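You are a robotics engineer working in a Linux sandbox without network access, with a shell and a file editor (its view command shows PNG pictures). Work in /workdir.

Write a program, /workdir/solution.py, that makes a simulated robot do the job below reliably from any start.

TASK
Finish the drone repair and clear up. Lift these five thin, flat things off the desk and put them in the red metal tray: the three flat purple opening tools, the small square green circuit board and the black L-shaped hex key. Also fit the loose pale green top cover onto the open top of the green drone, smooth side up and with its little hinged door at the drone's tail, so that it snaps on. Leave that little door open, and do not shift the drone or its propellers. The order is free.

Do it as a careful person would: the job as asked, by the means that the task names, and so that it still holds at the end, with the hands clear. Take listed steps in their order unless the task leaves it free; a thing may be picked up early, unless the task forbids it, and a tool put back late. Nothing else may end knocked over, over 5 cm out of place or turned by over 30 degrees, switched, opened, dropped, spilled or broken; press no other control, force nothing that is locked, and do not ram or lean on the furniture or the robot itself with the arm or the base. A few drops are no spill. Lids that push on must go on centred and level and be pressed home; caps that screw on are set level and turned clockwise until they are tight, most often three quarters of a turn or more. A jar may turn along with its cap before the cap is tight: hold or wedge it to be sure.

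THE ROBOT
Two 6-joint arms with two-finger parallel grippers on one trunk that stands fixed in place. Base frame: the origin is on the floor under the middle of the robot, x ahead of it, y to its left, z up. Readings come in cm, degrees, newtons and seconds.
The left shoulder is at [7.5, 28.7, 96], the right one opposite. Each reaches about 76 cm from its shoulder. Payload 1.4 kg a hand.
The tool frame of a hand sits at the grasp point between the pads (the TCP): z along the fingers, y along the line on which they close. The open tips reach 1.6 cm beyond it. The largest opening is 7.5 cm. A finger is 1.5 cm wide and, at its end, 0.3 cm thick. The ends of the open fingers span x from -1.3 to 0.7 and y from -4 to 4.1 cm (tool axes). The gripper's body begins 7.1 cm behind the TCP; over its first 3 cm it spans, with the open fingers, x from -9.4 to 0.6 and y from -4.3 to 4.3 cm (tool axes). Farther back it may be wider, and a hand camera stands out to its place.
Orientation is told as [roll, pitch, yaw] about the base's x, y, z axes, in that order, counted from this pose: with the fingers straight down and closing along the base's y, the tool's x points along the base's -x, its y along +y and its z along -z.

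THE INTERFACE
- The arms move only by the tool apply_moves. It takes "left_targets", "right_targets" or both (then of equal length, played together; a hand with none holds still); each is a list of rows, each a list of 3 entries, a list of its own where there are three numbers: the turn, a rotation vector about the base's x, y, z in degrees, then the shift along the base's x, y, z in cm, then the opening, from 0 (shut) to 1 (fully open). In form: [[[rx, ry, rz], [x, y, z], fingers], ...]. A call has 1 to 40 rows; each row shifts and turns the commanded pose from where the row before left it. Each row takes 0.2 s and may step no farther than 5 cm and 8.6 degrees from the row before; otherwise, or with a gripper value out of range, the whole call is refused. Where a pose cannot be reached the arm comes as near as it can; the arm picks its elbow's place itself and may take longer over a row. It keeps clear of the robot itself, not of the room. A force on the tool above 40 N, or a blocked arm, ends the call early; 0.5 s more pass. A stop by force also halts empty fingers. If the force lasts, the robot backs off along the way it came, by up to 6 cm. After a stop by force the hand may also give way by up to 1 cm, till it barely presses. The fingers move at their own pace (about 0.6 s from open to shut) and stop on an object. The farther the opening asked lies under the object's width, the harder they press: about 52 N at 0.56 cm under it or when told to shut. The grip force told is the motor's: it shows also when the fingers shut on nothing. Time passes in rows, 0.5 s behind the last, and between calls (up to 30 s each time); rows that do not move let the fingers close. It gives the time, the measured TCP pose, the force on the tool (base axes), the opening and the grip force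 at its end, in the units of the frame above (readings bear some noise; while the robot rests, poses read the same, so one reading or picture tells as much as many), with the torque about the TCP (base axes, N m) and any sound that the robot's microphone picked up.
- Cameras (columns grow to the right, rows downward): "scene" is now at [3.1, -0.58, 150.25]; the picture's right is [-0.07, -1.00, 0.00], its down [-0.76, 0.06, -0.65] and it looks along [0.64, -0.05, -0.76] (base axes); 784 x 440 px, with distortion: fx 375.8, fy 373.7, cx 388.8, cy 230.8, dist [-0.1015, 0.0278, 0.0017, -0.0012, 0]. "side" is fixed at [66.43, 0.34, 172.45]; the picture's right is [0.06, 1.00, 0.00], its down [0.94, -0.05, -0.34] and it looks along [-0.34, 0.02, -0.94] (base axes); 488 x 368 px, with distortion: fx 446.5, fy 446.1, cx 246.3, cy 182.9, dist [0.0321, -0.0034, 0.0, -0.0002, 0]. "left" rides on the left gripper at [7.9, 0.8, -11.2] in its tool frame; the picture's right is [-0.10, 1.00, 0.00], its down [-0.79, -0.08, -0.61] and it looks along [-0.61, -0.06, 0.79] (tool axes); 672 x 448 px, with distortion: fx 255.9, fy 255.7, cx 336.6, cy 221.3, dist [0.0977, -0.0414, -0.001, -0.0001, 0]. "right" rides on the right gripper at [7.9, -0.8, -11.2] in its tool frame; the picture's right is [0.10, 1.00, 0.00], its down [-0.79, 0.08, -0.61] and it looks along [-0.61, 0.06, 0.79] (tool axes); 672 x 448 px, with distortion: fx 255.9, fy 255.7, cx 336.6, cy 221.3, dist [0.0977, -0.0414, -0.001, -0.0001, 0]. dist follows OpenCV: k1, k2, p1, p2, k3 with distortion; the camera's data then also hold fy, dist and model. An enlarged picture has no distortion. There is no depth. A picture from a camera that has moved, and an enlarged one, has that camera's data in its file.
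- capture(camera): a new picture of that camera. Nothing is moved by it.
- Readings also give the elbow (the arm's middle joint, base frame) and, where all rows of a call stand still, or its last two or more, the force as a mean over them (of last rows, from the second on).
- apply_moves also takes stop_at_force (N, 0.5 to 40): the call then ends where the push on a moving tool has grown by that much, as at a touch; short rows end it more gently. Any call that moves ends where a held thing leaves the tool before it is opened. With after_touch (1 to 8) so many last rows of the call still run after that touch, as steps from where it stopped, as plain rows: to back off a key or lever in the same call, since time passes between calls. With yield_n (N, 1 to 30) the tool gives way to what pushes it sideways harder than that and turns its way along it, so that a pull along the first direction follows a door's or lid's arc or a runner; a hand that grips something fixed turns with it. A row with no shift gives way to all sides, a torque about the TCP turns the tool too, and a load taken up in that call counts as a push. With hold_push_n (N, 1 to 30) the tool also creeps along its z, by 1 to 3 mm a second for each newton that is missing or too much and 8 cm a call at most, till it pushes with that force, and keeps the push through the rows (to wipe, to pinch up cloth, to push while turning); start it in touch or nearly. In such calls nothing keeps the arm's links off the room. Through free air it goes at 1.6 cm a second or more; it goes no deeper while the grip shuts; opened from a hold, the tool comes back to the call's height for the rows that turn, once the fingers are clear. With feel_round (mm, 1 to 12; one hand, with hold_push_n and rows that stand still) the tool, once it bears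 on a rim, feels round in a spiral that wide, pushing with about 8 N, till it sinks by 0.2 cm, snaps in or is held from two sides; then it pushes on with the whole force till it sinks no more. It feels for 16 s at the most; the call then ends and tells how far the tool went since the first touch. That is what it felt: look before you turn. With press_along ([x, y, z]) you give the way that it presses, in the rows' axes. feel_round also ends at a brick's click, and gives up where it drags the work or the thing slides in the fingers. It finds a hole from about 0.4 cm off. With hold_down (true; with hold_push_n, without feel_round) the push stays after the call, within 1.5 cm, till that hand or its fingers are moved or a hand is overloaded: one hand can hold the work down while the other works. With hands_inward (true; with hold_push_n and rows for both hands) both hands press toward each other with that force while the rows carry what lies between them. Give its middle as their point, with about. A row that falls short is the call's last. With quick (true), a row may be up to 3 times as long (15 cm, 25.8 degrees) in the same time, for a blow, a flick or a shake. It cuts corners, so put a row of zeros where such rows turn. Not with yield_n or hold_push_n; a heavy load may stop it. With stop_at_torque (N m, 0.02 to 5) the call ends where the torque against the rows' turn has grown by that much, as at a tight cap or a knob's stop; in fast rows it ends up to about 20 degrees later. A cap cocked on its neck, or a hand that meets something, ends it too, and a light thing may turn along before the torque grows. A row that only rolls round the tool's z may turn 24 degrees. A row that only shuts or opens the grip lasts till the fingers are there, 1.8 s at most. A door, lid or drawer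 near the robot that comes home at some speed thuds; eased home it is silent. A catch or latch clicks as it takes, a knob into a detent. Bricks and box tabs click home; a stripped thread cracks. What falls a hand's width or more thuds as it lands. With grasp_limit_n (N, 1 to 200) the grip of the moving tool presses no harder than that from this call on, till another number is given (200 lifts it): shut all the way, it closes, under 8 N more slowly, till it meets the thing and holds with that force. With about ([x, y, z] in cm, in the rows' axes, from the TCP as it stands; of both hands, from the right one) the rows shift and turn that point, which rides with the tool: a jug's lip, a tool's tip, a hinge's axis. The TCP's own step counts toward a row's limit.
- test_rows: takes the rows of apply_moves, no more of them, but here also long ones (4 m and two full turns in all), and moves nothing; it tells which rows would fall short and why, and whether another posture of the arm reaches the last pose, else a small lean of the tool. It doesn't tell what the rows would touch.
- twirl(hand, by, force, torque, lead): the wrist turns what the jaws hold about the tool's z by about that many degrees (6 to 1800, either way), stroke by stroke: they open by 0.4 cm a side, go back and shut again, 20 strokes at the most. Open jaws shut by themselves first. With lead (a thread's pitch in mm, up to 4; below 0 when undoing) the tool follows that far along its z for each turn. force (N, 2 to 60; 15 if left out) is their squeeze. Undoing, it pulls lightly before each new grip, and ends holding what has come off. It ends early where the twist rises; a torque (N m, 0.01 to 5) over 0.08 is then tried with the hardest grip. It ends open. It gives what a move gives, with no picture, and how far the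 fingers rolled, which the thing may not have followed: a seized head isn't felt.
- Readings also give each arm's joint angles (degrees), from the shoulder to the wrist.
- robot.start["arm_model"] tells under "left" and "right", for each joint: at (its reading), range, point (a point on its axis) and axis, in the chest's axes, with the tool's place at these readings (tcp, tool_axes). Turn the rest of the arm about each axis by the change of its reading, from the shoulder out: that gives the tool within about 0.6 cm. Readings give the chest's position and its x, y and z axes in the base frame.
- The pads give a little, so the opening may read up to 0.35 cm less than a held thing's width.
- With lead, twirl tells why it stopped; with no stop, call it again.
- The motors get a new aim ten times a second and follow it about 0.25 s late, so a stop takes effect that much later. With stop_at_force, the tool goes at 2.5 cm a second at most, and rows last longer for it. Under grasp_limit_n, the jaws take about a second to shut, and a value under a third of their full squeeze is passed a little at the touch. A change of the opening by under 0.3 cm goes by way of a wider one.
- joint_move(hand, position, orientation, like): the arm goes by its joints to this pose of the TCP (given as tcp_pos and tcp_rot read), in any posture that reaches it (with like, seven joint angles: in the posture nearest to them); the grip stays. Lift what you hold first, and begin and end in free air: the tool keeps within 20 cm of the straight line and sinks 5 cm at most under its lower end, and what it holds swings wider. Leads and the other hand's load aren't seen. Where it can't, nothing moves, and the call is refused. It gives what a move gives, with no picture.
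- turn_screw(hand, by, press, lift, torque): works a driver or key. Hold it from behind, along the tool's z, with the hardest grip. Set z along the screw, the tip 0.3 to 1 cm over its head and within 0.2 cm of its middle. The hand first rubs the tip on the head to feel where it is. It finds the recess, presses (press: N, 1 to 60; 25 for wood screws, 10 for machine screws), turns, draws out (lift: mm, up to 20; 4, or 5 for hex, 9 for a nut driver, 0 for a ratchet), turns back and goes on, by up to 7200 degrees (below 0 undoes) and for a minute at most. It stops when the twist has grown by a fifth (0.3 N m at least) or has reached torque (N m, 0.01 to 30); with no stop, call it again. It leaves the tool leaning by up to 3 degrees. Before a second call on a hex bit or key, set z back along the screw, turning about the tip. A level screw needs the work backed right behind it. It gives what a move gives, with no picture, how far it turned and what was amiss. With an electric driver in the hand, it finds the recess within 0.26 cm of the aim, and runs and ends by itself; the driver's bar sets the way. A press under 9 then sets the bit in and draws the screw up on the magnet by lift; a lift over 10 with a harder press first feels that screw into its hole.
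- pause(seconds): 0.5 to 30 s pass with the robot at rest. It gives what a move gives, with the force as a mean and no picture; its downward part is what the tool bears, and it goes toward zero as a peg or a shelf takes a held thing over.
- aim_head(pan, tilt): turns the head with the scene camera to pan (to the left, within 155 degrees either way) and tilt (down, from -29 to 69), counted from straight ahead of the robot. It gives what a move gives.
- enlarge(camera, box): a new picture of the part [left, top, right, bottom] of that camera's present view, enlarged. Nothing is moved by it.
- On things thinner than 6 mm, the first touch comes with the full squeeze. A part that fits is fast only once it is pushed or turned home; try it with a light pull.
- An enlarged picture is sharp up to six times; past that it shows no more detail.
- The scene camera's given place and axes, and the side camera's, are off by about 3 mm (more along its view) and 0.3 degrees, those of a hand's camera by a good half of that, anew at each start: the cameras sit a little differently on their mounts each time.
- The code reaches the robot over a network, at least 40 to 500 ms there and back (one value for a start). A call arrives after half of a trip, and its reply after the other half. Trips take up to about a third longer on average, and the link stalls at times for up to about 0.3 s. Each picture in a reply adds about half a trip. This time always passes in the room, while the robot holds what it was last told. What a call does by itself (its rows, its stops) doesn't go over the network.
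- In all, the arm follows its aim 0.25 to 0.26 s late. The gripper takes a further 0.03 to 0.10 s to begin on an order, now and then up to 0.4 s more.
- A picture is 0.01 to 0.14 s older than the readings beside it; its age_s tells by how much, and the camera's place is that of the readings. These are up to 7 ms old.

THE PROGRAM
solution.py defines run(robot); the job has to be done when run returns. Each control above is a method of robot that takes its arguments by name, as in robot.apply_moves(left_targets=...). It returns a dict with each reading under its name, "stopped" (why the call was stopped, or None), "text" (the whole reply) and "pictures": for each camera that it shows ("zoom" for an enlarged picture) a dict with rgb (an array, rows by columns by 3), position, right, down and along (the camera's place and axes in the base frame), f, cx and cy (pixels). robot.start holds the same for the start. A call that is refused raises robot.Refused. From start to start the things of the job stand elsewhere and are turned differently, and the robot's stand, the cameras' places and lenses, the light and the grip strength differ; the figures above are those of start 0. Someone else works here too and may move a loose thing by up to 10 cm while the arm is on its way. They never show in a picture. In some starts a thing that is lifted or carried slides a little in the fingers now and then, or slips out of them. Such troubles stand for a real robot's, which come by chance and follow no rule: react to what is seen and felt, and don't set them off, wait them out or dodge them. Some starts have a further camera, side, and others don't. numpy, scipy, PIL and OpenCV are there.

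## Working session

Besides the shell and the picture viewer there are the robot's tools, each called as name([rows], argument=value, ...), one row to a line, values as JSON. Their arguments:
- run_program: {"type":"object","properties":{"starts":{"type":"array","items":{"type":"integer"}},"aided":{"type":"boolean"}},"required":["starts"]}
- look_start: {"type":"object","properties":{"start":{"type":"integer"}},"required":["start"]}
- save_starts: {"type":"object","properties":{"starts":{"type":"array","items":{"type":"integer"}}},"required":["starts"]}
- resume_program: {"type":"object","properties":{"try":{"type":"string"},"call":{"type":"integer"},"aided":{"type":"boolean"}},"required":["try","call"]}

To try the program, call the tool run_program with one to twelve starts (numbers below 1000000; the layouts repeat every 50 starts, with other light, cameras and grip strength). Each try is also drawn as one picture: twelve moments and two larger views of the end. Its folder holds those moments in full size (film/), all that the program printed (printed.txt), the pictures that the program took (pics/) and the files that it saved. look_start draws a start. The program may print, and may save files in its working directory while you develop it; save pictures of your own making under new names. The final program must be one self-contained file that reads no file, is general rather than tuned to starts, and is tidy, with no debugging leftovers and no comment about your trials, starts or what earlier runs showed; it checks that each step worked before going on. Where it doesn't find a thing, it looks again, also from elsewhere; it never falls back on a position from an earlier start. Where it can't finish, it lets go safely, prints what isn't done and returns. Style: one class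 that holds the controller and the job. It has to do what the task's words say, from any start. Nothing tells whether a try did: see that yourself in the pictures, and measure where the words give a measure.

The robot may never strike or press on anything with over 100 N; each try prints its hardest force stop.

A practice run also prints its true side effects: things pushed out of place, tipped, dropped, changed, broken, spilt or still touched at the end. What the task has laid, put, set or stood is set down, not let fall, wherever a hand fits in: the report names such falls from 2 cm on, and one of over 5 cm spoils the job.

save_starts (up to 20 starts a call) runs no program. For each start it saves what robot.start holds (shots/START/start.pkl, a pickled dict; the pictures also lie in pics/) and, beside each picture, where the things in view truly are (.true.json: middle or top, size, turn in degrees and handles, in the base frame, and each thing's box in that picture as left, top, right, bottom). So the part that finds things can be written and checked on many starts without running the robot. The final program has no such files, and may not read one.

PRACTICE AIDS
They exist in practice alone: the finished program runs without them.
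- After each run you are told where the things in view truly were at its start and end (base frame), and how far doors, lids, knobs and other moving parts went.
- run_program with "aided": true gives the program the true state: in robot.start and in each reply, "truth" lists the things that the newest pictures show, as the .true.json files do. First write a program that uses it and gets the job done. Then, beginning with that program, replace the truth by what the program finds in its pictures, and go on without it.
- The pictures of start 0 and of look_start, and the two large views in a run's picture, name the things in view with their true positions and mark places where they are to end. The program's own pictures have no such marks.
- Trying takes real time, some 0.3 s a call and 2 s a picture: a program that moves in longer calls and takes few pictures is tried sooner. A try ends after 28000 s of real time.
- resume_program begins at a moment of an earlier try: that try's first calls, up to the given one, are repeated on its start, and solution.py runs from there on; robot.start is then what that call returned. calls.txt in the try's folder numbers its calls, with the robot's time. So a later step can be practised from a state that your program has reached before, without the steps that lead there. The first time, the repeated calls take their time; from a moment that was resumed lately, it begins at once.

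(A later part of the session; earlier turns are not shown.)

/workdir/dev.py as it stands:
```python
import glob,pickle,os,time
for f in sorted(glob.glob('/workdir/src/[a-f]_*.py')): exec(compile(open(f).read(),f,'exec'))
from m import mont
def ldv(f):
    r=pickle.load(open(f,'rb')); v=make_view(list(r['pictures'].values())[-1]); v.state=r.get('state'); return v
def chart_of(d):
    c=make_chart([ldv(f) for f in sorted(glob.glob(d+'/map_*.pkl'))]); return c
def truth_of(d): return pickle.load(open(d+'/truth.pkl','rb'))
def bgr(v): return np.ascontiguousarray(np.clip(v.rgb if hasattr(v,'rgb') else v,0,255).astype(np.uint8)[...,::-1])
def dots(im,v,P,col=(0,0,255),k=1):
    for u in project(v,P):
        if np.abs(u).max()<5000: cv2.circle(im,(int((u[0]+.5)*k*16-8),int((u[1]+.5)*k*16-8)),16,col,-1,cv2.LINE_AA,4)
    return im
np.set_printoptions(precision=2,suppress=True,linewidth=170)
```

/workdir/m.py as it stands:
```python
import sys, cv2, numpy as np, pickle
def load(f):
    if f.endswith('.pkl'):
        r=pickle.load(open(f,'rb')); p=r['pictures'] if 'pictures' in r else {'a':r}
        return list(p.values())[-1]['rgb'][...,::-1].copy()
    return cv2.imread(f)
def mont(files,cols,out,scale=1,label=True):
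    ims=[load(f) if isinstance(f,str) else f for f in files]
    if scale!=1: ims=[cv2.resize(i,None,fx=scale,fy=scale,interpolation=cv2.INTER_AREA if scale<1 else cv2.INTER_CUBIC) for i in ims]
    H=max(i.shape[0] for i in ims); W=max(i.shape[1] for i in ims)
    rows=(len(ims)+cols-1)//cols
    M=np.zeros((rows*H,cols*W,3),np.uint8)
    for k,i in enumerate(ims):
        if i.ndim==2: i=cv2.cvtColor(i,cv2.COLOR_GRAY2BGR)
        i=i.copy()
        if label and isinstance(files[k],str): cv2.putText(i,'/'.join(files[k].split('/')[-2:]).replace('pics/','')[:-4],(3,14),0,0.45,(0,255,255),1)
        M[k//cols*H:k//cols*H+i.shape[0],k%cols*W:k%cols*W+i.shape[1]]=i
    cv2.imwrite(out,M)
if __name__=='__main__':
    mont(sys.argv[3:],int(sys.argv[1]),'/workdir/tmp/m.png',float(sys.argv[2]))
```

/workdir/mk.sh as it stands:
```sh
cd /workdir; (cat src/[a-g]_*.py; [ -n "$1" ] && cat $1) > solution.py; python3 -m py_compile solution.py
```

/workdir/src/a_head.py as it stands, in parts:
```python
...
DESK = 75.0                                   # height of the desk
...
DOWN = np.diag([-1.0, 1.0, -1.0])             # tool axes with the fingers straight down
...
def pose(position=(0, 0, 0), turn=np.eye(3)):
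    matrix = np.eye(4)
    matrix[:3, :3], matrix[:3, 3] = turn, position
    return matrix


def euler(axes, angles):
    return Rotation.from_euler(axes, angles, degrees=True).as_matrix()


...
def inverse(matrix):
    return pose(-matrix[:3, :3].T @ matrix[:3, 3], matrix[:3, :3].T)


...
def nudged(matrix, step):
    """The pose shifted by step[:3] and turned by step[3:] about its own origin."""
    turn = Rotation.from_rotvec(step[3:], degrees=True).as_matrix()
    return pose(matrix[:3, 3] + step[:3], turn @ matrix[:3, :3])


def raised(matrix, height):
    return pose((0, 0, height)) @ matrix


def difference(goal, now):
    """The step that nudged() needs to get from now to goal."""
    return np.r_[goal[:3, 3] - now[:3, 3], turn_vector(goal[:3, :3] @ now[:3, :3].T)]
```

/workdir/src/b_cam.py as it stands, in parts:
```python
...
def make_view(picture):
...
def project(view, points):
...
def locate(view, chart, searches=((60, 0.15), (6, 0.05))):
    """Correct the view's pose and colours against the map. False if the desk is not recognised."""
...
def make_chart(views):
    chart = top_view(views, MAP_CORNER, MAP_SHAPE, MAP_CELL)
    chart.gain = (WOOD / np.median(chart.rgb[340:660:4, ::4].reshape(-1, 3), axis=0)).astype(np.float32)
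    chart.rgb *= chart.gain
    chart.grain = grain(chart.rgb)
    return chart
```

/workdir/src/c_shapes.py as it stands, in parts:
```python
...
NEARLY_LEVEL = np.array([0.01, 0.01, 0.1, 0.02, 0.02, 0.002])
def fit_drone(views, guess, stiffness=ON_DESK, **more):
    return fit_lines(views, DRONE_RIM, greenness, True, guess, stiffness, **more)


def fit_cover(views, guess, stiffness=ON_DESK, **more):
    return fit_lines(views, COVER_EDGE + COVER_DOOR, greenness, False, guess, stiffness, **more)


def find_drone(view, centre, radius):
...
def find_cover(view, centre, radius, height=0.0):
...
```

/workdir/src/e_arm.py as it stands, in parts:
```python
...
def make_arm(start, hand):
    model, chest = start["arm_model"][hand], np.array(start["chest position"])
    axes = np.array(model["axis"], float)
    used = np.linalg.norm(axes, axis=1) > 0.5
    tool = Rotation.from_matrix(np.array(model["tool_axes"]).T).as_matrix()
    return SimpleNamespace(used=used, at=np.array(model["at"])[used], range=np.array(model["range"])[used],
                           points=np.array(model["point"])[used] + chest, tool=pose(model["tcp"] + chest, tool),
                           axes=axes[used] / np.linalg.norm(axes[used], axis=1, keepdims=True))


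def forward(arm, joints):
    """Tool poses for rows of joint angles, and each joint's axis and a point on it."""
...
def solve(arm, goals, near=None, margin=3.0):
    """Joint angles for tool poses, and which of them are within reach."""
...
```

run_program(starts=[8,3])

```text
start 8: the program ran to its end; ended at 326 s after 264 calls; force stops 0; side effects: none; picture: runs/007_start8/film.png
truly, at the start (base frame, cm): hex key middle [38.6, -29.5, 75.2], turned -158.0 degrees; red battery tray top [49.1, -8.5, 75.2], turned -95.0 degrees; wide opening wedge middle [54.5, -24.1, 75.2], turned 155.0 degrees; pry tool middle [39.9, -9.2, 75.2], turned -2.0 degrees; steel case opener middle [43.8, -36.1, 75.2], turned 61.0 degrees; spare motor board middle [43.1, -44.9, 75.1], turned 11.0 degrees; camera drone middle [44.7, 9.9, 77.0], turned 162.0 degrees; front right second propeller blade middle [32.0, 8.5, 80.1], turned to -0.0 degrees (shut 0.0, open 360.0); front right first propeller blade middle [35.0, 5.6, 80.1], turned to -0.0 degrees (shut 0.0, open 360.0); front right motor middle [35.2, 8.1, 79.5], turned to 0.0 degrees (shut 0.0, open 360.0); front right drone arm middle [36.6, 8.2, 78.1], turned to 0.0 degrees (shut 0.0, open 100.0); drone camera middle [43.2, 3.6, 77.1], turned to 0.0 degrees (shut 0.0, open -85.0); rear right first propeller blade middle [37.5, 17.9, 78.0], turned to 0.0 degrees (shut 0.0, open 360.0); rear right second propeller blade middle [35.2, 21.6, 78.0], turned to -0.0 degrees (shut 0.0, open 360.0); front left second propeller blade middle [49.9, 5.4, 80.2], turned to 0.0 degrees (shut 0.0, open 360.0); rear right motor middle [38.4, 20.4, 77.4], turned to 0.0 degrees (shut 0.0, open 360.0)
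truly, at the end (base frame, cm): hex key middle [38.6, -29.5, 75.2], turned -158.0 degrees; red battery tray top [49.1, -8.5, 75.2], turned -95.0 degrees; wide opening wedge middle [54.5, -24.1, 75.2], turned 155.0 degrees; pry tool middle [39.9, -9.2, 75.2], turned -2.0 degrees; steel case opener middle [43.8, -36.1, 75.2], turned 61.0 degrees; spare motor board middle [43.1, -44.9, 75.1], turned 11.0 degrees; camera drone middle [44.7, 9.9, 77.0], turned 162.0 degrees; rear right second propeller blade middle [35.2, 21.6, 78.0], turned to -0.0 degrees (shut 0.0, open 360.0); battery door middle [47.1, 32.3, 76.5], turned to 0.0 degrees (shut 75.0, open 0.0); rear right motor middle [38.4, 20.4, 77.4], turned to 0.0 degrees (shut 0.0, open 360.0); rear right first propeller blade middle [37.5, 17.9, 78.0], turned to 0.0 degrees (shut 0.0, open 360.0); rear right drone arm middle [40.0, 18.6, 76.5], turned to 0.0 degrees (shut 0.0, open 100.0); drone top cover middle [47.4, 25.4, 75.6], turned 180.0 degrees; front right second propeller blade middle [32.0, 8.5, 80.1], turned to -0.0 degrees (shut 0.0, open 360.0)
truly, parts that move: front right second propeller blade turns from 0 (shut) to 360 (open) degrees: -0 at the start, -0 to -0 on the way, -0 at the end; front right first propeller blade turns from 0 (shut) to 360 (open) degrees: -0 at the start, -0 to -0 on the way, -0 at the end; front right motor turns from 0 (shut) to 360 (open) degrees: 0 at the start, 0 to 0 on the way, 0 at the end; front right drone arm turns from 0 (shut) to 100 (open) degrees: 0 at the start, 0 to 0 on the way, 0 at the end; drone camera turns from 0 (shut) to -85 (open) degrees: 0 at the start, 0 to 0 on the way, 0 at the end; rear right first propeller blade turns from 0 (shut)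 to 360 (open) degrees: 0 at the start, 0 to 0 on the way, 0 at the end; rear right second propeller blade turns from 0 (shut) to 360 (open) degrees: -0 at the start, -0 to -0 on the way, -0 at the end; front left second propeller blade turns from 0 (shut) to 360 (open) degrees: 0 at the start, 0 to 0 on the way, 0 at the end
['stopped', 't', 'left_tcp_pos', 'left_tcp_rot', 'left_force', 'left_ft_torque', 'left_grip_width', 'left_grasp_force', 'left_joint angles', 'left_elbow', 'right_tcp_pos', 'right_tcp_rot', 'right_force', 'right_ft_torque', 'right_grip_width', 'right_grasp_force', 'right_joint angles', 'right_elbow', "right joints allow a turn about the tool's z of", 'chest position', 'chest axes', 'head pan, tilt', 'pictures']
t: 326.1
left_tcp_pos: [20.09, 46.95, 100.08]
left_tcp_rot: [0.0, 0.0, 0.0]
left_force: [-0.3, 0.5, 0.1]
left_ft_torque: [0.03, 0.01, 0.0]
left_grip_width: 7.5
left_grasp_force: 0.1
left_joint angles: [-42.5, -4.5, 0.0, 104.2, 80.3, 90.0, -42.5]
left_elbow: [5.89, 30.04, 122.22]
right_tcp_pos: [20.04, -46.94, 99.64]
right_tcp_rot: [0.3, 0.8, -0.3]
right_force: [0.6, -0.2, -2.3]
right_ft_torque: [-0.05, 0.03, -0.07]
right_grip_width: 7.5
right_grasp_force: 0.0
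right_joint angles: [-42.4, -3.9, 0.0, 104.9, 79.9, 90.3, -42.0]
right_elbow: [6.22, -29.95, 122.27]
right joints allow a turn about the tool's z of: [170.0, -70.0]
chest position: [0.01, -0.0, 96.0]
chest axes: [[1.0, 0.0, 0.0], [0.0, 1.0, 0.0], [0.0, 0.0, 1.0]]
head pan, tilt: [-9.7, 56.4]

start 3: the program ran to its end; ended at 246 s after 264 calls; force stops 0; side effects: none; picture: runs/007_start3/film.png
truly, at the start (base frame, cm): hex key middle [35.1, -22.3, 75.2], turned 62.0 degrees; red battery tray top [41.5, -2.8, 75.2], turned 90.0 degrees; wide opening wedge middle [38.7, -11.0, 75.2], turned 90.0 degrees; pry tool middle [45.9, -13.9, 75.2], turned -85.0 degrees; steel case opener middle [48.7, -24.5, 75.2], turned -115.0 degrees; spare motor board middle [45.6, -31.7, 75.1], turned -141.0 degrees; camera drone middle [42.0, 10.8, 77.1], turned -106.0 degrees; rear right second propeller blade middle [30.6, 1.0, 78.2], turned to -0.2 degrees (shut 0.0, open 360.0); rear right motor middle [31.7, 4.1, 77.5], turned to 0.5 degrees (shut 0.0, open 360.0); rear right first propeller blade middle [34.3, 3.6, 78.1], turned to 4.3 degrees (shut 0.0, open 360.0); rear right drone arm middle [33.4, 5.8, 76.6], turned to 0.0 degrees (shut 0.0, open 100.0); chipped propeller blade middle [34.0, 19.4, 78.0], turned to -0.0 degrees (shut 0.0, open 360.0); rear left first propeller blade middle [36.0, 19.1, 77.9], turned to 0.2 degrees (shut 0.0, open 360.0); front right motor middle [44.1, 1.4, 79.7], turned to 0.1 degrees (shut 0.0, open 360.0); front right second propeller blade middle [43.8, -1.7, 80.3], turned to -0.3 degrees (shut 0.0, open 360.0); front right drone arm middle [43.9, 2.9, 78.3], turned to 0.0 degrees (shut 0.0, open 100.0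)
truly, at the end (base frame, cm): hex key middle [35.1, -22.3, 75.2], turned 62.0 degrees; red battery tray top [41.5, -2.8, 75.2], turned 90.0 degrees; wide opening wedge middle [38.7, -11.0, 75.2], turned 90.0 degrees; pry tool middle [45.9, -13.9, 75.2], turned -85.0 degrees; steel case opener middle [48.7, -24.5, 75.2], turned -115.0 degrees; spare motor board middle [45.6, -31.7, 75.1], turned -141.0 degrees; camera drone middle [42.0, 10.8, 77.1], turned -106.0 degrees; battery door middle [42.1, 37.3, 76.5], turned to 0.0 degrees (shut 75.0, open 0.0); drone top cover middle [42.4, 30.4, 75.6], turned 180.0 degrees; rear left motor middle [35.8, 21.8, 77.3], turned to 0.1 degrees (shut 0.0, open 360.0); chipped propeller blade middle [34.0, 19.4, 78.0], turned to -0.0 degrees (shut 0.0, open 360.0); rear left first propeller blade middle [36.0, 19.1, 77.9], turned to 0.2 degrees (shut 0.0, open 360.0); rear left drone arm middle [36.6, 19.6, 76.5], turned to 0.1 degrees (shut 0.0, open 100.0); front left first propeller blade middle [46.6, 17.1, 80.0], turned to 0.1 degrees (shut 0.0, open 360.0); front left second propeller blade middle [46.2, 16.2, 80.2], turned to 0.2 degrees (shut 0.0, open 360.0)
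truly, parts that move: rear right second propeller blade turns from 0 (shut) to 360 (open) degrees: -0.2 at the start, -0.2 to -0.2 on the way, -0.2 at the end; rear right motor turns from 0 (shut) to 360 (open) degrees: 0.5 at the start, 0.5 to 0.5 on the way, 0.5 at the end; rear right first propeller blade turns from 0 (shut) to 360 (open) degrees: 4.3 at the start, 4.3 to 4.3 on the way, 4.3 at the end; rear right drone arm turns from 0 (shut) to 100 (open) degrees: 0 at the start, 0 to 0 on the way, 0 at the end; chipped propeller blade turns from 0 (shut) to 360 (open) degrees: -0 at the start, -0 to -0 on the way, -0 at the end; rear left first propeller blade turns from 0 (shut) to 360 (open) degrees: 0.2 at the start, 0.2 to 0.2 on the way, 0.2 at the end; front right motor turns from 0 (shut) to 360 (open) degrees: 0.1 at the start, 0.1 to 0.1 on the way, 0.1 at the end; front right second propeller blade turns from 0 (shut) to 360 (open) degrees: -0.3 at the start, -0.3 to -0.3 on the way, -0.3 at the end
['stopped', 't', 'left_tcp_pos', 'left_tcp_rot', 'left_force', 'left_ft_torque', 'left_grip_width', 'left_grasp_force', 'left_joint angles', 'left_elbow', 'right_tcp_pos', 'right_tcp_rot', 'right_force', 'right_ft_torque', 'right_grip_width', 'right_grasp_force', 'right_joint angles', 'right_elbow', "right joints allow a turn about the tool's z of", 'chest position', 'chest axes', 'head pan, tilt', 'pictures']
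t: 246.1
left_tcp_pos: [20.14, 46.76, 99.82]
left_tcp_rot: [-0.2, 0.0, 0.1]
left_force: [0.4, -0.1, 0.3]
left_ft_torque: [0.01, 0.0, 0.07]
left_grip_width: 7.5
left_grasp_force: 0.0
left_joint angles: [-42.2, -4.6, 0.0, 104.9, 79.9, 89.9, -42.1]
left_elbow: [5.72, 29.89, 122.39]
right_tcp_pos: [20.02, -46.92, 99.73]
right_tcp_rot: [0.3, 0.8, 0.1]
right_force: [0.3, 1.3, -2.1]
right_ft_torque: [-0.02, -0.05, -0.07]
right_grip_width: 7.49
right_grasp_force: 0.1
right_joint angles: [-42.4, -4.0, 0.0, 104.7, 80.1, 90.3, -42.5]
right_elbow: [5.96, -30.36, 122.51]
right joints allow a turn about the tool's z of: [170.0, -70.0]
chest position: [-0.0, 0.03, 95.98]
chest axes: [[1.0, 0.0, 0.0], [0.0, 1.0, 0.0], [0.0, 0.0, 1.0]]
head pan, tilt: [17.0, 68.8]
```

```bash
cd /workdir && cat > t2.py <<'E'
from dev import *
def plot(xs,ys,w=330,h=220,xr=None,yr=None,title='',line=False):
    im=np.full((h,w,3),255,np.uint8); xs=np.array(xs);ys=np.array(ys)
    xr=xr or(xs.min(),xs.max()); yr=yr or(ys.min(),ys.max())
    f=lambda x,y:(int((x-xr[0])/(xr[1]-xr[0])*(w-1)),int((1-(y-yr[0])/(yr[1]-yr[0]))*(h-1)))
    cv2.line(im,f(xr[0],0),f(xr[1],0),(200,200,200)); cv2.line(im,f(0,yr[0]),f(0,yr[1]),(200,200,200))
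    for x,y in zip(xs,ys): cv2.circle(im,f(x,y),2,(200,0,0),-1)
    cv2.putText(im,title+' x%.1f y%.1f'%(xr[1],yr[1]),(3,12),0,0.4,(0,0,0)); cv2.rectangle(im,(0,0),(w-1,h-1),(0,0,0)); return im
if __name__=='__main__':
  ims=[]
  for s in(8,3):
    am,ch,log=pickle.load(open(f'runs/007_start{s}/log.pkl','rb'))
    for h in('left','right'):
        arm=make_arm({'arm_model':am,'chest position':ch},h); L=[l for l in log if l[0]==h][:-1]
        qc=solve(arm,np.array([l[1] for l in L]))[0]; q=solve(arm,np.array([l[5] for l in L]))[0]
        e=qc-q; dq=np.diff(q,axis=0)
        for j in range(6): ims.append(plot(dq[:,j].clip(-2.9,2.9),e[1:,j]-np.median(e[:,j]),xr=(-3,3),yr=(-1.2,1.2),title=f'{s}{h} j{j+1} lag vs dq'))
  mont(ims,6,'tmp/m.png')
E
python3 t2.py
```

```text
(no output)
```

View /workdir/tmp/m.png

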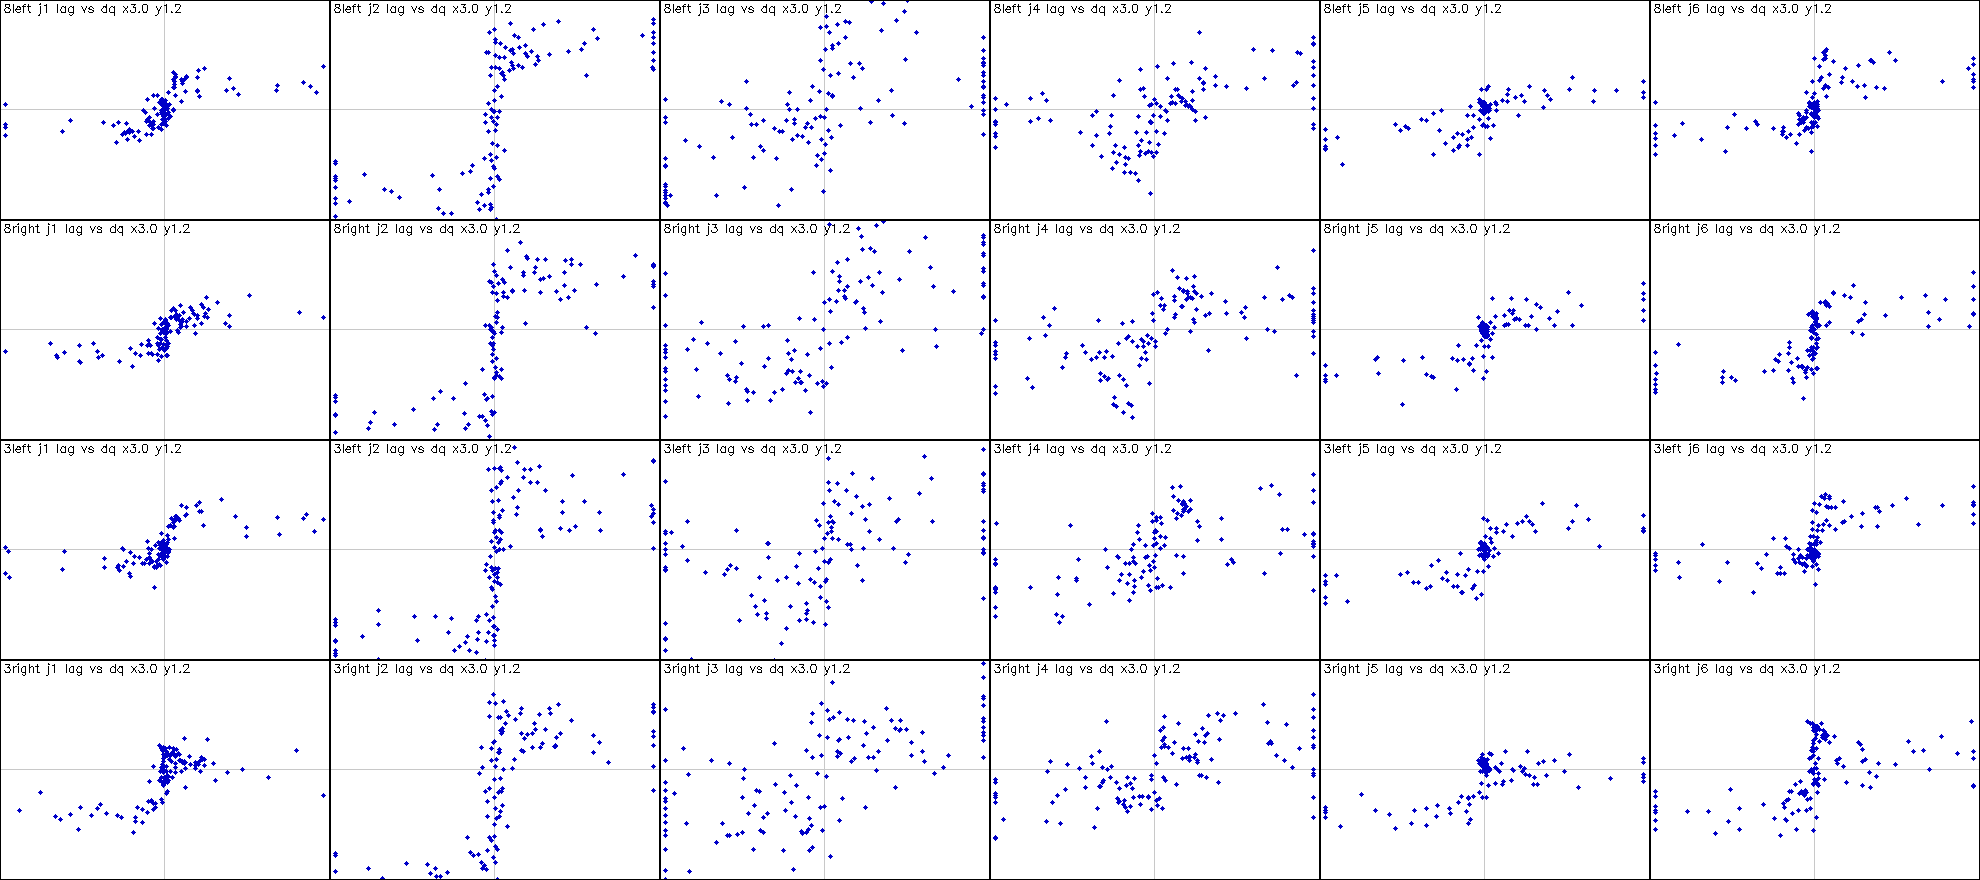

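```bash
cd /workdir && cat > t3.py <<'E'
from dev import *
from scipy.optimize import minimize
for s in(8,3):
    am,ch,log=pickle.load(open(f'runs/007_start{s}/log.pkl','rb'))
    for h in('left','right'):
        arm=make_arm({'arm_model':am,'chest position':ch},h); L=[l for l in log if l[0]==h][:-1]
        qc=solve(arm,np.array([l[1] for l in L]))[0]; M=np.array([l[5] for l in L]); q=np.array([l[2] for l in L]); q2=solve(arm,M)[0]
        print(s,h,'jointread-ik',(q-q2).std(0), 'lag med',np.median(qc-q,0))
        def pred(p):
            d,o=p[:6],p[6:]; return np.clip(q[:-1],qc[1:]-o-d,qc[1:]-o+d)
        sol=least_squares(lambda p:(pred(p)-q[1:]).ravel(),np.r_[.25,.8,.55,.3,.25,.3,np.median(qc-q,0)],loss='soft_l1',f_scale=.1)
        P=forward(arm,pred(sol.x))[0]; Q=forward(arm,q[1:])[0]
        e=(P-Q)[:,:3,3]; e0=(forward(arm,q[:-1]+np.diff(qc,axis=0))[0]-Q)[:,:3,3]
        print('   d',sol.x[:6],'off',sol.x[6:],'res',(pred(sol.x)-q[1:]).std(0),'cart',e.std(0),'naive',e0.std(0),'abs',(forward(arm,qc[1:]-sol.x[6:])[0]-Q)[:,:3,3].std(0))
    for i in range(71,111): print(i,np.round(L[i][1][:3,3]-L[70][1][:3,3],2),np.round(M[i][:3,3]-M[70][:3,3],2),np.round(qc[i]-q[i],2)[:4],L[i][3]) if s==3 else 0
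E
python3 t3.py
```

```text
8 left jointread-ik [0.03 0.05 0.09 0.07 0.04 0.04] lag med [-0.12 -0.07  0.12 -0.16 -0.05 -0.18]
   d [0.23 0.83 0.48 0.27 0.22 0.31] off [-0.06 -0.26  0.21 -0.19 -0.13 -0.05] res [0.09 0.16 0.36 0.24 0.08 0.11] cart [0.09 0.07 0.1 ] naive [0.14 0.16 0.32] abs [0.12 0.15 0.4 ]
8 right jointread-ik [0.04 0.06 0.11 0.08 0.04 0.04] lag med [ 0.17  0.2  -0.15 -0.08  0.19  0.12]
   d [0.19 0.8  0.49 0.27 0.29 0.35] off [ 0.11  0.01 -0.05 -0.09  0.1   0.03] res [0.07 0.19 0.32 0.25 0.1  0.11] cart [0.07 0.05 0.11] naive [0.15 0.12 0.33] abs [0.13 0.12 0.44]
3 left jointread-ik [0.03 0.05 0.09 0.07 0.04 0.05] lag med [-0.1   0.15 -0.15 -0.    0.16 -0.22]
   d [0.24 0.82 0.37 0.31 0.31 0.3 ] off [ 0.   -0.02 -0.15  0.05  0.07 -0.02] res [0.09 0.2  0.37 0.24 0.09 0.1 ] cart [0.1  0.07 0.1 ] naive [0.12 0.15 0.3 ] abs [0.14 0.15 0.43]
3 right jointread-ik [0.03 0.06 0.1  0.07 0.04 0.05] lag med [ 0.14  0.1   0.18 -0.16  0.27  0.16]
   d [0.29 0.81 0.46 0.26 0.25 0.38] off [-0.03 -0.2   0.1  -0.12  0.04  0.1 ] res [0.1  0.2  0.33 0.23 0.09 0.16] cart [0.08 0.08 0.11] naive [0.14 0.14 0.33] abs [0.13 0.17 0.43]
71 [ 0.   0.  -0.3] [ 0.03  0.09 -0.06] [ 0.4   0.79  0.1  -0.32] [-1.2, -0.3, 1.5]
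72 [ 0.   0.  -0.6] [ 0.2   0.15 -0.24] [ 0.4   0.63  0.71 -0.47] [0.2, -0.6, 1.7]
73 [ 0.   0.  -0.9] [ 0.17  0.13 -0.5 ] [ 0.4   0.68  0.6  -0.51] [0.5, -0.4, 1.2]
74 [ 0.   0.  -1.2] [ 0.17  0.17 -0.74] [ 0.4   0.74  0.67 -0.64] [0.7, -0.1, 1.2]
75 [ 0.   0.  -1.5] [ 0.02  0.11 -1.23] [ 0.3   0.81  0.12 -0.37] [-7.2, -3.3, 0.6]
76 [ 0.   0.  -1.8] [ 0.01  0.13 -1.55] [ 0.3   0.9  -0.15 -0.18] [2.3, -0.5, 1.5]
77 [ 0.   0.  -2.1] [ 0.12  0.16 -1.67] [ 0.3   0.89  0.37 -0.49] [-1.4, -1.5, 1.9]
78 [ 0.   0.  -2.4] [ 0.17  0.18 -2.08] [ 0.3   0.79  0.27 -0.29] [-0.3, -1.1, 1.1]
79 [ 0.   0.  -2.7] [ 0.2   0.18 -2.22] [ 0.3   0.9   0.45 -0.48] [5.3, 1.0, 1.8]
80 [ 0.  0. -3.] [ 0.17  0.21 -2.61] [ 0.3   0.81  0.42 -0.46] [0.8, -0.2, 1.5]
81 [ 0.   0.  -2.7] [ 0.1   0.11 -2.74] [ 0.4   0.4   0.15 -0.18] [-11.4, -4.1, -1.3]
82 [ 0.   0.  -2.4] [-0.07  0.14 -2.66] [ 0.3   0.29 -0.23  0.01] [-10.6, -3.9, -2.0]
83 [ 0.   0.  -2.1] [ 0.03  0.17 -2.3 ] [ 0.3   0.19  0.07 -0.09] [-4.9, -2.9, -0.6]
84 [ 0.   0.  -1.8] [ 0.02  0.18 -2.12] [ 0.3   0.1  -0.05  0.02] [-5.8, -2.0, -0.7]
85 [ 0.   0.  -1.5] [-0.1   0.15 -2.03] [ 0.3   0.01 -0.38  0.13] [-5.3, -1.3, -1.8]
86 [ 0.   0.  -1.2] [-0.16  0.11 -1.85] [ 0.3  -0.06 -0.53  0.26] [-4.3, -1.2, -1.1]
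87 [ 0.   0.  -0.9] [-0.09  0.08 -1.5 ] [ 0.3  -0.12 -0.3   0.19] [0.7, 0.6, -1.4]
88 [ 0.   0.  -0.6] [-0.16  0.08 -1.33] [ 0.3  -0.17 -0.49  0.23] [-3.1, -2.1, -1.2]
89 [ 0.   0.  -0.3] [ 0.    0.16 -0.82] [ 0.3  -0.31  0.2  -0.12] [-9.4, -3.3, -2.4]
90 [0. 0. 0.] [ 0.03  0.18 -0.49] [ 0.3  -0.34  0.37 -0.17] [-4.0, -2.2, -1.3]
91 [0.2 0.  0. ] [ 0.2   0.23 -0.15] [ 0.24  0.35 -0.    0.01] [-5.9, -2.3, -1.1]
92 [0.4 0.  0. ] [ 0.44  0.28 -0.07] [ 0.17  0.37 -0.02  0.02] [-8.7, -2.5, -1.6]
93 [0.6 0.  0. ] [ 0.6   0.28 -0.01] [ 0.2   0.6  -0.3   0.15] [-8.6, -2.5, -1.3]
94 [0.8 0.  0. ] [0.81 0.33 0.04] [ 0.14  0.37  0.27 -0.29] [-8.0, -2.3, -0.8]
95 [1. 0. 0.] [0.98 0.32 0.  ] [ 0.17  0.67 -0.32  0.11] [-7.0, -2.4, -1.1]
96 [1.2 0.  0. ] [1.14 0.36 0.06] [ 0.1   0.6  -0.1  -0.16] [-10.7, -2.6, -2.5]
97 [1.4 0.  0. ] [1.39 0.38 0.04] [ 0.04  0.38  0.24 -0.18] [-8.9, -2.7, -1.3]
98 [1.6 0.  0. ] [ 1.55  0.41 -0.03] [-0.03  0.61 -0.22  0.06] [-7.9, -1.7, -0.9]
99 [1.8 0.  0. ] [ 1.72  0.39 -0.03] [ 0.01  0.6  -0.22  0.06] [-14.9, -4.0, -1.8]
100 [2. 0. 0.] [ 1.88  0.49 -0.01] [-0.05  0.86 -0.68  0.34] [-8.1, -2.4, -0.4]
101 [1.8 0.  0. ] [ 1.82  0.46 -0.19] [ 0.01 -0.1   0.58 -0.24] [3.2, 1.3, 0.7]
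102 [1.6 0.  0. ] [ 1.41  0.35 -0.88] [-0.03 -0.89  0.48 -0.34] [9.9, 3.5, 0.2]
103 [1.4 0.  0. ] [ 1.2   0.34 -0.97] [ 0.04 -1.22  0.94 -0.68] [7.5, 3.0, 0.2]
104 [1.2 0.  0. ] [ 1.03  0.32 -1.08] [ 0.1  -1.3   0.7  -0.46] [7.2, 2.3, 0.4]
105 [1. 0. 0.] [ 0.79  0.29 -1.07] [ 0.07 -0.93  0.18 -0.09] [9.5, 2.8, 0.0]
106 [0.8 0.  0. ] [ 0.61  0.33 -1.09] [ 0.04 -1.13  0.37 -0.29] [0.8, 0.2, -1.6]
107 [0.6 0.  0. ] [ 0.48  0.27 -1.  ] [ 0.1  -1.2   0.8  -0.45] [8.7, 2.5, -0.2]
108 [0.4 0.  0. ] [ 0.23  0.21 -0.89] [ 0.17 -1.03  0.68 -0.58] [8.7, 2.9, 0.6]
109 [0.2 0.  0. ] [ 0.09  0.15 -0.96] [ 0.24 -1.15  0.6  -0.49] [13.3, 3.4, 0.9]
110 [0. 0. 0.] [-0.09  0.17 -0.96] [ 0.3  -1.24  0.77 -0.57] [8.1, 1.0, 0.3]
```

```bash
cd /workdir && cat > t4.py <<'E'
from dev import *
st=pickle.load(open('shots/16/start.pkl','rb')); arm=make_arm(st,'left')
A=[]
for f in sorted(glob.glob('runs/005_start16/[cd]_*.pose')):
    R,t,n,p,Rt=pickle.load(open(f,'rb')); s=pickle.load(open(f[:-5]+'.pkl','rb'))['state']
    M=pose(s['left_tcp_pos'],euler('xyz',s['left_tcp_rot'])@DOWN); T=pose(p,Rt); q=np.array(s['left_joint angles'])[arm.used]
    e=difference(T,M); dq=solve(arm,T,q,-20)[0][0]-solve(arm,M,q,-20)[0][0]
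    A.append(np.r_[e,M[:3,:3].T@e[:3],M[:3,:3].T@e[3:],dq]); print(f[17:-5].ljust(10),q.round(0),e,dq)
A=np.array(A); print(A.mean(0)); print(A.std(0))
# stiffness
for s in(8,3):
    am,ch,log=pickle.load(open(f'runs/007_start{s}/log.pkl','rb'))
    for h in('left','right'):
        arm=make_arm({'arm_model':am,'chest position':ch},h); L=[l for l in log if l[0]==h][:-1]
        qc=solve(arm,np.array([l[1] for l in L]))[0]; q=solve(arm,np.array([l[5] for l in L]))[0]; F=np.array([l[3] for l in L])
        T,ax,pt=forward(arm,q); J=np.concatenate([np.cross(ax,T[:,None,:3,3]-pt)/100,ax],2); Ji=np.linalg.inv(J)[:,:3]
        X=np.concatenate([Ji*np.radians(qc-q)[:,None],Ji],2).reshape(-1,12); k=np.linalg.lstsq(X,F.ravel(),rcond=None)[0]; print(k[:6],(X@k-F.ravel()).reshape(-1,3).std(0),F.std(0))
E
python3 t4.py
```

```text
c_-45_0    [  5.  36.  96.  45.  88. -41.] [0.35 0.48 0.69 2.35 0.81 2.01] [ 0.09  1.05 -3.18  3.1   2.36  1.99]
c_-90_-25  [  -7.   33.  104.   48.   63. -100.] [0.33 0.44 0.4  2.56 2.15 1.12] [ 0.61  1.2  -3.39  3.09  2.59  2.23]
c_-90_0    [  8.  29. 108.  41.  88. -83.] [0.37 0.42 0.74 2.56 0.63 1.94] [ 0.38  0.92 -3.01  3.04  2.51  2.24]
c_-90_25   [ 22.  38.  98.  52. 111. -68.] [ 0.67  0.08  0.92  2.41 -1.33  1.35] [ 0.33  1.04 -3.02  2.51  2.49  2.2 ]
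c_0_-15    [ -0.  27. 111.  26.  89.  -3.] [0.17 0.44 0.48 1.61 0.91 2.52] [ 0.08  0.39 -2.02  2.52  2.26  2.07]
c_0_-35    [ -1.  13. 140. -10.  87.  -1.] [0.06 0.36 0.23 0.48 1.03 2.7 ] [ 0.15 -0.1  -1.31  2.35  2.09  2.  ]
c_0_15     [ 0. 59. 56. 79. 89. -3.] [0.64 0.44 0.61 3.   0.51 1.19] [ 0.2   2.63 -6.21  4.11  2.56  2.09]
c_45_0     [-7. 36. 95. 47. 87. 37.] [0.21 0.33 0.46 2.43 1.16 1.69] [ 0.49  0.47 -2.2   2.53  2.59  2.14]
c_90_-25   [  4.  28. 108.  42. 112.  92.] [ 0.26  0.33  0.65  2.29 -0.21  1.74] [ 0.56  0.16 -1.71  2.51  2.33  2.48]
c_90_0     [-10.  32. 105.  44.  88.  78.] [0.26 0.33 0.42 2.44 1.17 1.66] [ 0.67  0.16 -1.92  2.44  2.57  2.37]
c_90_25    [-24.  41.  93.  57.  65.  62.] [0.22 0.34 0.11 2.02 2.68 0.88] [ 0.52  0.73 -2.57  2.63  2.57  2.15]
d_-45_0    [ 30.  38.  82.  57.  90. -16.] [ 0.41  0.58  0.6   2.66 -0.37  2.03] [-0.13  0.95 -2.73  2.81  2.58  1.78]
d_-90_-25  [-16.  17. 118.  44.  63. 117.] [-0.02  0.3  -0.09  1.89  2.68  1.37] [ 0.64  0.28 -1.63  2.46  2.57  2.19]
d_-90_0    [-16.  17. 118.  42.  63. 117.] [-0.02  0.37 -0.09  1.82  2.61  1.54] [ 0.49  0.22 -1.52  2.37  2.51  2.19]
d_0_-15    [ 29.  25. 102.  39.  96.  26.] [ 0.2   0.54  0.48  2.26 -0.61  2.16] [ 0.17 -0.07 -1.14  2.    2.75  1.76]
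d_0_-35    [ 37.   6. 133.   9. 108.  31.] [ 0.11  0.71  0.38  1.13 -0.56  2.54] [-0.1  -0.66 -0.32  1.69  2.33  1.52]
d_45_0     [20. 35. 88. 56. 88. 64.] [ 0.22  0.53  0.38  3.07 -0.15  1.65] [ 0.31  0.2  -1.69  2.39  2.93  1.95]
d_90_0     [ 20.  24. 103.  50.  88. 109.] [0.19 0.65 0.33 2.93 0.06 1.85] [ 0.28 -0.01 -1.44  2.47  2.8   2.03]
d_90_25    [  4.  24. 110.  44.  62.  92.] [ 0.05  0.51 -0.06  2.91  1.76  1.42] [ 0.19  0.08 -1.44  2.56  2.79  1.75]
[ 0.25  0.43  0.4   2.25  0.79  1.76 -0.21  0.21 -0.43 -1.21 -0.45 -1.84  0.31  0.51 -2.23  2.61  2.54  2.06]
[0.18 0.14 0.28 0.64 1.16 0.48 0.3  0.35 0.22 1.21 2.05 0.22 0.23 0.69 1.22 0.48 0.2  0.23]
[-36.53 -66.32 -23.85   5.14  36.05 -12.12] [3.38 1.06 0.86] [6.57 1.76 1.07]
[-44.54 -67.25 -17.75   7.25  24.76  -8.98] [4.14 1.18 1.14] [6.86 2.   1.29]
[-58.71 -68.45 -13.43  -7.5    5.11   7.69] [3.96 1.21 0.93] [6.24 1.75 1.04]
[-44.58 -56.39 -13.4  -27.8   21.06  -1.32] [4.17 1.32 0.93] [6.57 2.08 1.09]
```

```bash
cd /workdir && cat > src/g_job.py <<'E'

# ---------------------------------------------------------------- the job

PLAY = np.array([0.23, 0.8, 0.45, 0.27, 0.26, 0.33])      # how far friction lets each joint trail
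FULL_OPENING = 7.5
TIP = 1.6                                                  # from the TCP to the ends of the fingers
PARK = {"left": pose((20, 47, 100), DOWN), "right": pose((20, -47, 100), DOWN)}


class DroneRepair:
    def __init__(self, robot):
        self.robot = robot
        self.state = robot.start
        self.arms = {hand: make_arm(robot.start, hand) for hand in PARK}
        self.error = {hand: np.zeros(6) for hand in PARK}      # true pose less read pose
        self.lag = {hand: np.zeros(6) for hand in PARK}        # commanded less read joint angles
        self.opening = {hand: FULL_OPENING for hand in PARK}
        self.chart = None

    # ------------------------------------------------------------ moving

    def reading(self, hand):
        return pose(self.state[hand + "_tcp_pos"], euler("xyz", self.state[hand + "_tcp_rot"]) @ DOWN)

    def tool(self, hand):
        return nudged(self.reading(hand), self.error[hand])

    def joints(self, hand):
        arm = self.arms[hand]
        return solve(arm, self.reading(hand), np.array(self.state[hand + "_joint angles"])[arm.used], -5)[0][0]

    def width(self, hand):
        return self.state[hand + "_grip_width"]

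    def follow(self, hand, path, **options):
        """Run through rows of joint angles, leading each joint by as much as it trails."""
        arm, start, lag = self.arms[hand], self.joints(hand), self.lag[hand]
        commands, reached = [start + lag], start
        for joints in path:
            moving = np.abs(joints - reached) > 0.06
            lag = np.where(moving, np.sign(joints - reached) * PLAY, lag)
            reached = np.where(moving, joints, reached)
            commands.append(reached + lag)
        self.send(hand, forward(arm, np.array(commands))[0], **options)
        moved = self.joints(hand) - start
        trailing = np.clip(commands[-1] - start - moved, -1.3 * PLAY, 1.3 * PLAY)
        self.lag[hand] = np.where(np.abs(moved) > 3 * PLAY, lag, trailing)

    def send(self, hand, poses, **options):
        rows = []
        for before, after in zip(poses, poses[1:]):
            step = difference(after, before)
            count = max(1, int(np.ceil(max(np.linalg.norm(step[:3]) / 4.9, np.linalg.norm(step[3:]) / 8.4))))
            rows += [[(step[3:] / count).tolist(), (step[:3] / count).tolist(), self.opening[hand] / FULL_OPENING]] * count
        for first in range(0, len(rows), 40):
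            self.state = self.robot.apply_moves(**{hand + "_targets": rows[first:first + 40]}, **options)
            if self.state["stopped"]:
                break

    def line(self, hand, goal, pace=2.5, **options):
        """Move the tool straight to a true pose, at so many cm a row."""
        now = self.reading(hand)
        step = difference(nudged(goal, -self.error[hand]), now)
        count = int(np.ceil(max(np.linalg.norm(step[:3]) / pace, np.linalg.norm(step[3:]) / 5))) + 1
        shares = np.sin(np.linspace(0, np.pi / 2, count + 1)[1:])
        path, _ = solve(self.arms[hand], [nudged(now, step * share) for share in shares], self.joints(hand), 0.5)
        self.follow(hand, path, **options)

    def swing(self, hand, goal, pace=3.5):
        """Move by the joints to a true pose; both ends must be well above the desk."""
        arm, start = self.arms[hand], self.joints(hand)
        end = solve(arm, nudged(goal, -self.error[hand]))[0][0]
        ends = forward(arm, [start, end])[0][:, :3, 3]
        count = int(np.ceil(max(np.linalg.norm(ends[1] - ends[0]) / pace, np.abs(end - start).max() / 6))) + 2
        shares = (1 - np.cos(np.linspace(0, np.pi, count + 1)[1:, None])) / 2
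        self.follow(hand, start + shares * (end - start))

    def grip(self, hand, opening, **options):
        self.opening[hand] = float(np.clip(opening, 0, FULL_OPENING))
        self.send(hand, [np.eye(4)] * 2, **options)

    # ------------------------------------------------------------ looking

    def survey(self):
        self.state = self.robot.aim_head(pan=0, tilt=58)
        whole = make_view(self.robot.capture(camera="scene")["pictures"]["scene"])
        tiles = []
        for near, far in ((25, 48), (46, 72)):
            for middle in (-41, -14, 14, 41):
                corners = [(x, middle + side, DESK) for x in (near, far) for side in (-15, 15)]
                tiles.append(self.enlarge("scene", whole, corners))
        self.chart = make_chart(tiles)

    def enlarge(self, camera, view, points):
        pixels = project(view, points).clip(0, view.rgb.shape[1::-1])
        box = [int(value) for value in (*pixels.min(0), *pixels.max(0))]
        return make_view(self.robot.enlarge(camera=camera, box=box)["pictures"]["zoom"])

    def look(self, hand):
        """Take a picture with the hand, and learn from it where the hand truly is."""
        self.state = self.robot.capture(camera=hand)
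        view = make_view(self.state["pictures"][hand])
        mount = inverse(self.reading(hand)) @ view.pose
        view.pose = self.tool(hand) @ mount
        view.located = locate(view, self.chart)
        if view.located:
            self.error[hand] = difference(view.pose @ inverse(mount), self.reading(hand))
        return view
E
cat > xbase.py <<'E'

import pickle
np.set_printoptions(precision=2,suppress=True,linewidth=170)
def pp(T): return np.r_[T[:3,3],Rotation.from_matrix(T[:3,:3]).as_euler('xyz',degrees=True)]
class X(DroneRepair):
    n=0
    def save(s,name,v):
        w=SimpleNamespace(**{k:x for k,x in vars(v).items() if k!='grain'}); w.rgb=v.rgb.clip(0,255).astype(np.uint8); pickle.dump(w,open(name+'.v','wb'))
    def look(s,h,name=None):
        v=super().look(h); s.n+=1; v.tool=s.tool(h)
        s.save('l%02d_%s'%(s.n,name or ''),v)
        if not v.located: print('NOT LOCATED',name)
        return v
    def show(s,h,msg=''):
        T=s.tool(h); st=s.state
        print(msg,T[:3,3],Rotation.from_matrix(T[:3,:3]@DOWN).as_euler('xyz',degrees=True).round(1),'F',st[h+'_force'],'w',st[h+'_grip_width'],st[h+'_grasp_force'],st['stopped'] or '',[(k,v) for k,v in st.items() if 'sound' in k or 'heard' in k] or '')
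    def truth(s,cam,v,P,names):
        P=np.array(P); u=project(v,P); r=s.robot.enlarge(camera=cam,box=[int(x) for x in(*(u-[70,40]),*(u+[70,40]))])
        for t in r.get('truth',[]):
            if t['name'] in names: print('  T',{k:x for k,x in t.items() if k not in('box','size','shut_open','moves')})
E
cat > x6.py <<'E'
def run(robot):
    s=X(robot); h='left'
    for k in PARK: s.swing(k,PARK[k])
    s.survey(); s.save('chart',s.chart)
    D,qd=find_drone(s.chart,(47,15),28); C,qc=find_cover(s.chart,(47,25),28); print('D',pp(D),qd,'C',pp(C),qc)
    # camera toward the nose
    G=pose((-1.4,0.4,TIP+0.05),euler('z',180)@DOWN)
    s.swing(h,raised(D@G,12)); v1=s.look(h,'drone'); D,qd=fit_drone([v1],D,NEARLY_LEVEL); print('D',pp(D),qd)
    s.swing(h,raised(C@G,9)); v=s.look(h,'hover'); C,qc=fit_cover([v],C); print('C',pp(C),qc)
    s.opening[h]=7.2
    s.line(h,raised(C@G,2.5)); v=s.look(h,'low'); C,qc=fit_cover([v],C); print('C',pp(C),qc,'goal',pp(C@G)[:3]); s.show(h,'low')
    s.line(h,raised(C@G,0.8),1); s.show(h,'lower')
    s.line(h,raised(C@G,-0.6),0.5); s.look(h,'down'); s.show(h,'down')
    s.grip(h,0,grasp_limit_n=25); v=s.look(h,'shut'); s.show(h,'shut'); C2,qc=fit_cover([v],C,NEARLY_LEVEL); print('C',pp(C2),qc)
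    H=inverse(s.tool(h))@C2
    s.line(h,raised(s.tool(h),7)); v=s.look(h,'up'); s.show(h,'up')
    C3,qc=fit_cover([v],s.tool(h)@H,NEARLY_LEVEL*.3); H2=inverse(s.tool(h))@C3; print('slip',difference(H2,H),qc); H=H2
    SEAT=pose((0.55,0,2.85),euler('xy',[-2,-2.6]))
    goal=D@SEAT@inverse(H)
    s.line(h,raised(goal,4))
    for up in(2,1.2,0.7,0.3,0,-0.5,-1.0,-1.5,-2.5,-3.5,-4.5):
        if up>=0: s.line(h,raised(goal,up),1)
        else: s.send(h,[np.eye(4),pose((0,0,-0.5 if up>-2 else -1))])
        v=s.look(h,'up%.1f'%up); s.show(h,'up%.1f'%up); print('    rel',pp(inverse(D)@s.tool(h)@H),v.matches)
    print(s.state['text'][-300:])
    s.grip(h,7.0); s.show(h,'open')
    s.line(h,raised(s.tool(h),12)); v=s.look(h,'after')
    C4,qc=fit_cover([v],D@SEAT,NEARLY_LEVEL*.3); print('after',pp(inverse(D)@C4),qc)
    s.swing(h,PARK[h])
    whole=make_view(robot.capture(camera="scene")["pictures"]["scene"])
    s.truth('scene',whole,D[:3,3]+[0,0,3],('camera drone','drone top cover','battery door'))
E
cat xbase.py x6.py > tmp/x.py; sh mk.sh tmp/x.py
```

```text
(no output)
```

run_program(starts=[8], aided=true)

```text
start 8: the program crashed; ended at 28 s after 14 calls; force stops 0; side effects: none; picture: runs/008_start8/film.png
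truly, at the start (base frame, cm): hex key middle [38.6, -29.5, 75.2], turned -158.0 degrees; red battery tray top [49.1, -8.5, 75.2], turned -95.0 degrees; wide opening wedge middle [54.5, -24.1, 75.2], turned 155.0 degrees; pry tool middle [39.9, -9.2, 75.2], turned -2.0 degrees; steel case opener middle [43.8, -36.1, 75.2], turned 61.0 degrees; spare motor board middle [43.1, -44.9, 75.1], turned 11.0 degrees; camera drone middle [44.7, 9.9, 77.0], turned 162.0 degrees; front right second propeller blade middle [32.0, 8.5, 80.1], turned to -0.0 degrees (shut 0.0, open 360.0); front right first propeller blade middle [35.0, 5.6, 80.1], turned to -0.0 degrees (shut 0.0, open 360.0); front right motor middle [35.2, 8.1, 79.5], turned to 0.0 degrees (shut 0.0, open 360.0); front right drone arm middle [36.6, 8.2, 78.1], turned to 0.0 degrees (shut 0.0, open 100.0); drone camera middle [43.2, 3.6, 77.1], turned to 0.0 degrees (shut 0.0, open -85.0); rear right first propeller blade middle [37.5, 17.9, 78.0], turned to 0.0 degrees (shut 0.0, open 360.0); rear right second propeller blade middle [35.2, 21.6, 78.0], turned to -0.0 degrees (shut 0.0, open 360.0); front left second propeller blade middle [49.9, 5.4, 80.2], turned to 0.0 degrees (shut 0.0, open 360.0); rear right motor middle [38.4, 20.4, 77.4], turned to 0.0 degrees (shut 0.0, open 360.0)
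truly, at the end (base frame, cm): hex key middle [38.6, -29.5, 75.2], turned -158.0 degrees; red battery tray top [49.1, -8.5, 75.2], turned -95.0 degrees; wide opening wedge middle [54.5, -24.1, 75.2], turned 155.0 degrees; pry tool middle [39.9, -9.2, 75.2], turned -2.0 degrees; steel case opener middle [43.8, -36.1, 75.2], turned 61.0 degrees; spare motor board middle [43.1, -44.9, 75.1], turned 11.0 degrees; camera drone middle [44.7, 9.9, 77.0], turned 162.0 degrees; front left second propeller blade middle [49.9, 5.4, 80.2], turned to 0.0 degrees (shut 0.0, open 360.0); front left first propeller blade middle [50.8, 5.0, 80.0], turned to 0.0 degrees (shut 0.0, open 360.0); screw of the front left second propeller blade middle [51.5, 3.0, 80.3], turned 158.0 degrees; rear left first propeller blade middle [53.1, 15.6, 78.0], turned to 0.0 degrees (shut 0.0, open 360.0); screw of the front right first propeller blade middle [35.4, 8.1, 80.2], turned 158.0 degrees; screw of the front left first propeller blade middle [52.5, 3.0, 80.1], turned 158.0 degrees; front left motor middle [52.1, 3.3, 79.5], turned to -0.0 degrees (shut 0.0, open 360.0); front left drone arm middle [51.0, 4.1, 78.1], turned to 0.0 degrees (shut 0.0, open 100.0); drone camera middle [43.2, 3.6, 77.1], turned to 0.0 degrees (shut 0.0, open -85.0)
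truly, parts that move: front right second propeller blade turns from 0 (shut) to 360 (open) degrees: -0 at the start, -0 to -0 on the way, -0 at the end; front right first propeller blade turns from 0 (shut) to 360 (open) degrees: -0 at the start, -0 to -0 on the way, -0 at the end; front right motor turns from 0 (shut) to 360 (open) degrees: 0 at the start, 0 to 0 on the way, 0 at the end; front right drone arm turns from 0 (shut) to 100 (open) degrees: 0 at the start, 0 to 0 on the way, 0 at the end; drone camera turns from 0 (shut) to -85 (open) degrees: 0 at the start, 0 to 0 on the way, 0 at the end; rear right first propeller blade turns from 0 (shut) to 360 (open) degrees: 0 at the start, 0 to 0 on the way, 0 at the end; rear right second propeller blade turns from 0 (shut) to 360 (open) degrees: -0 at the start, -0 to -0 on the way, -0 at the end; front left second propeller blade turns from 0 (shut) to 360 (open) degrees: 0 at the start, 0 to 0 on the way, 0 at the end
D [  44.83    9.6    74.99   -0.07   -0.16 -105.74] 0.9243697478991597 C [ 47.3   24.92  74.99  -0.01  -0.14 -87.8 ] 0.8918918918918919
Traceback (most recent call last):
  File "solution.py", line 580, in run
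    s.swing(h,raised(D@G,12)); v1=s.look(h,'drone'); D,qd=fit_drone([v1],D,NEARLY_LEVEL); print('D',pp(D),qd)
                                  ~~~~~~^^^^^^^^^^^
  File "solution.py", line 562, in look
    v=super().look(h); s.n+=1; v.tool=s.tool(h)
  File "solution.py", line 547, in look
    mount = inverse(self.reading(hand)) @ view.pose
                    ~~~~~~~~~~~~^^^^^^
  File "solution.py", line 467, in reading
    return pose(self.state[hand + "_tcp_pos"], euler("xyz", self.state[hand + "_tcp_rot"]) @ DOWN)
                ~~~~~~~~~~^^^^^^^^^^^^^^^^^^^
KeyError: 'left_tcp_pos'
```

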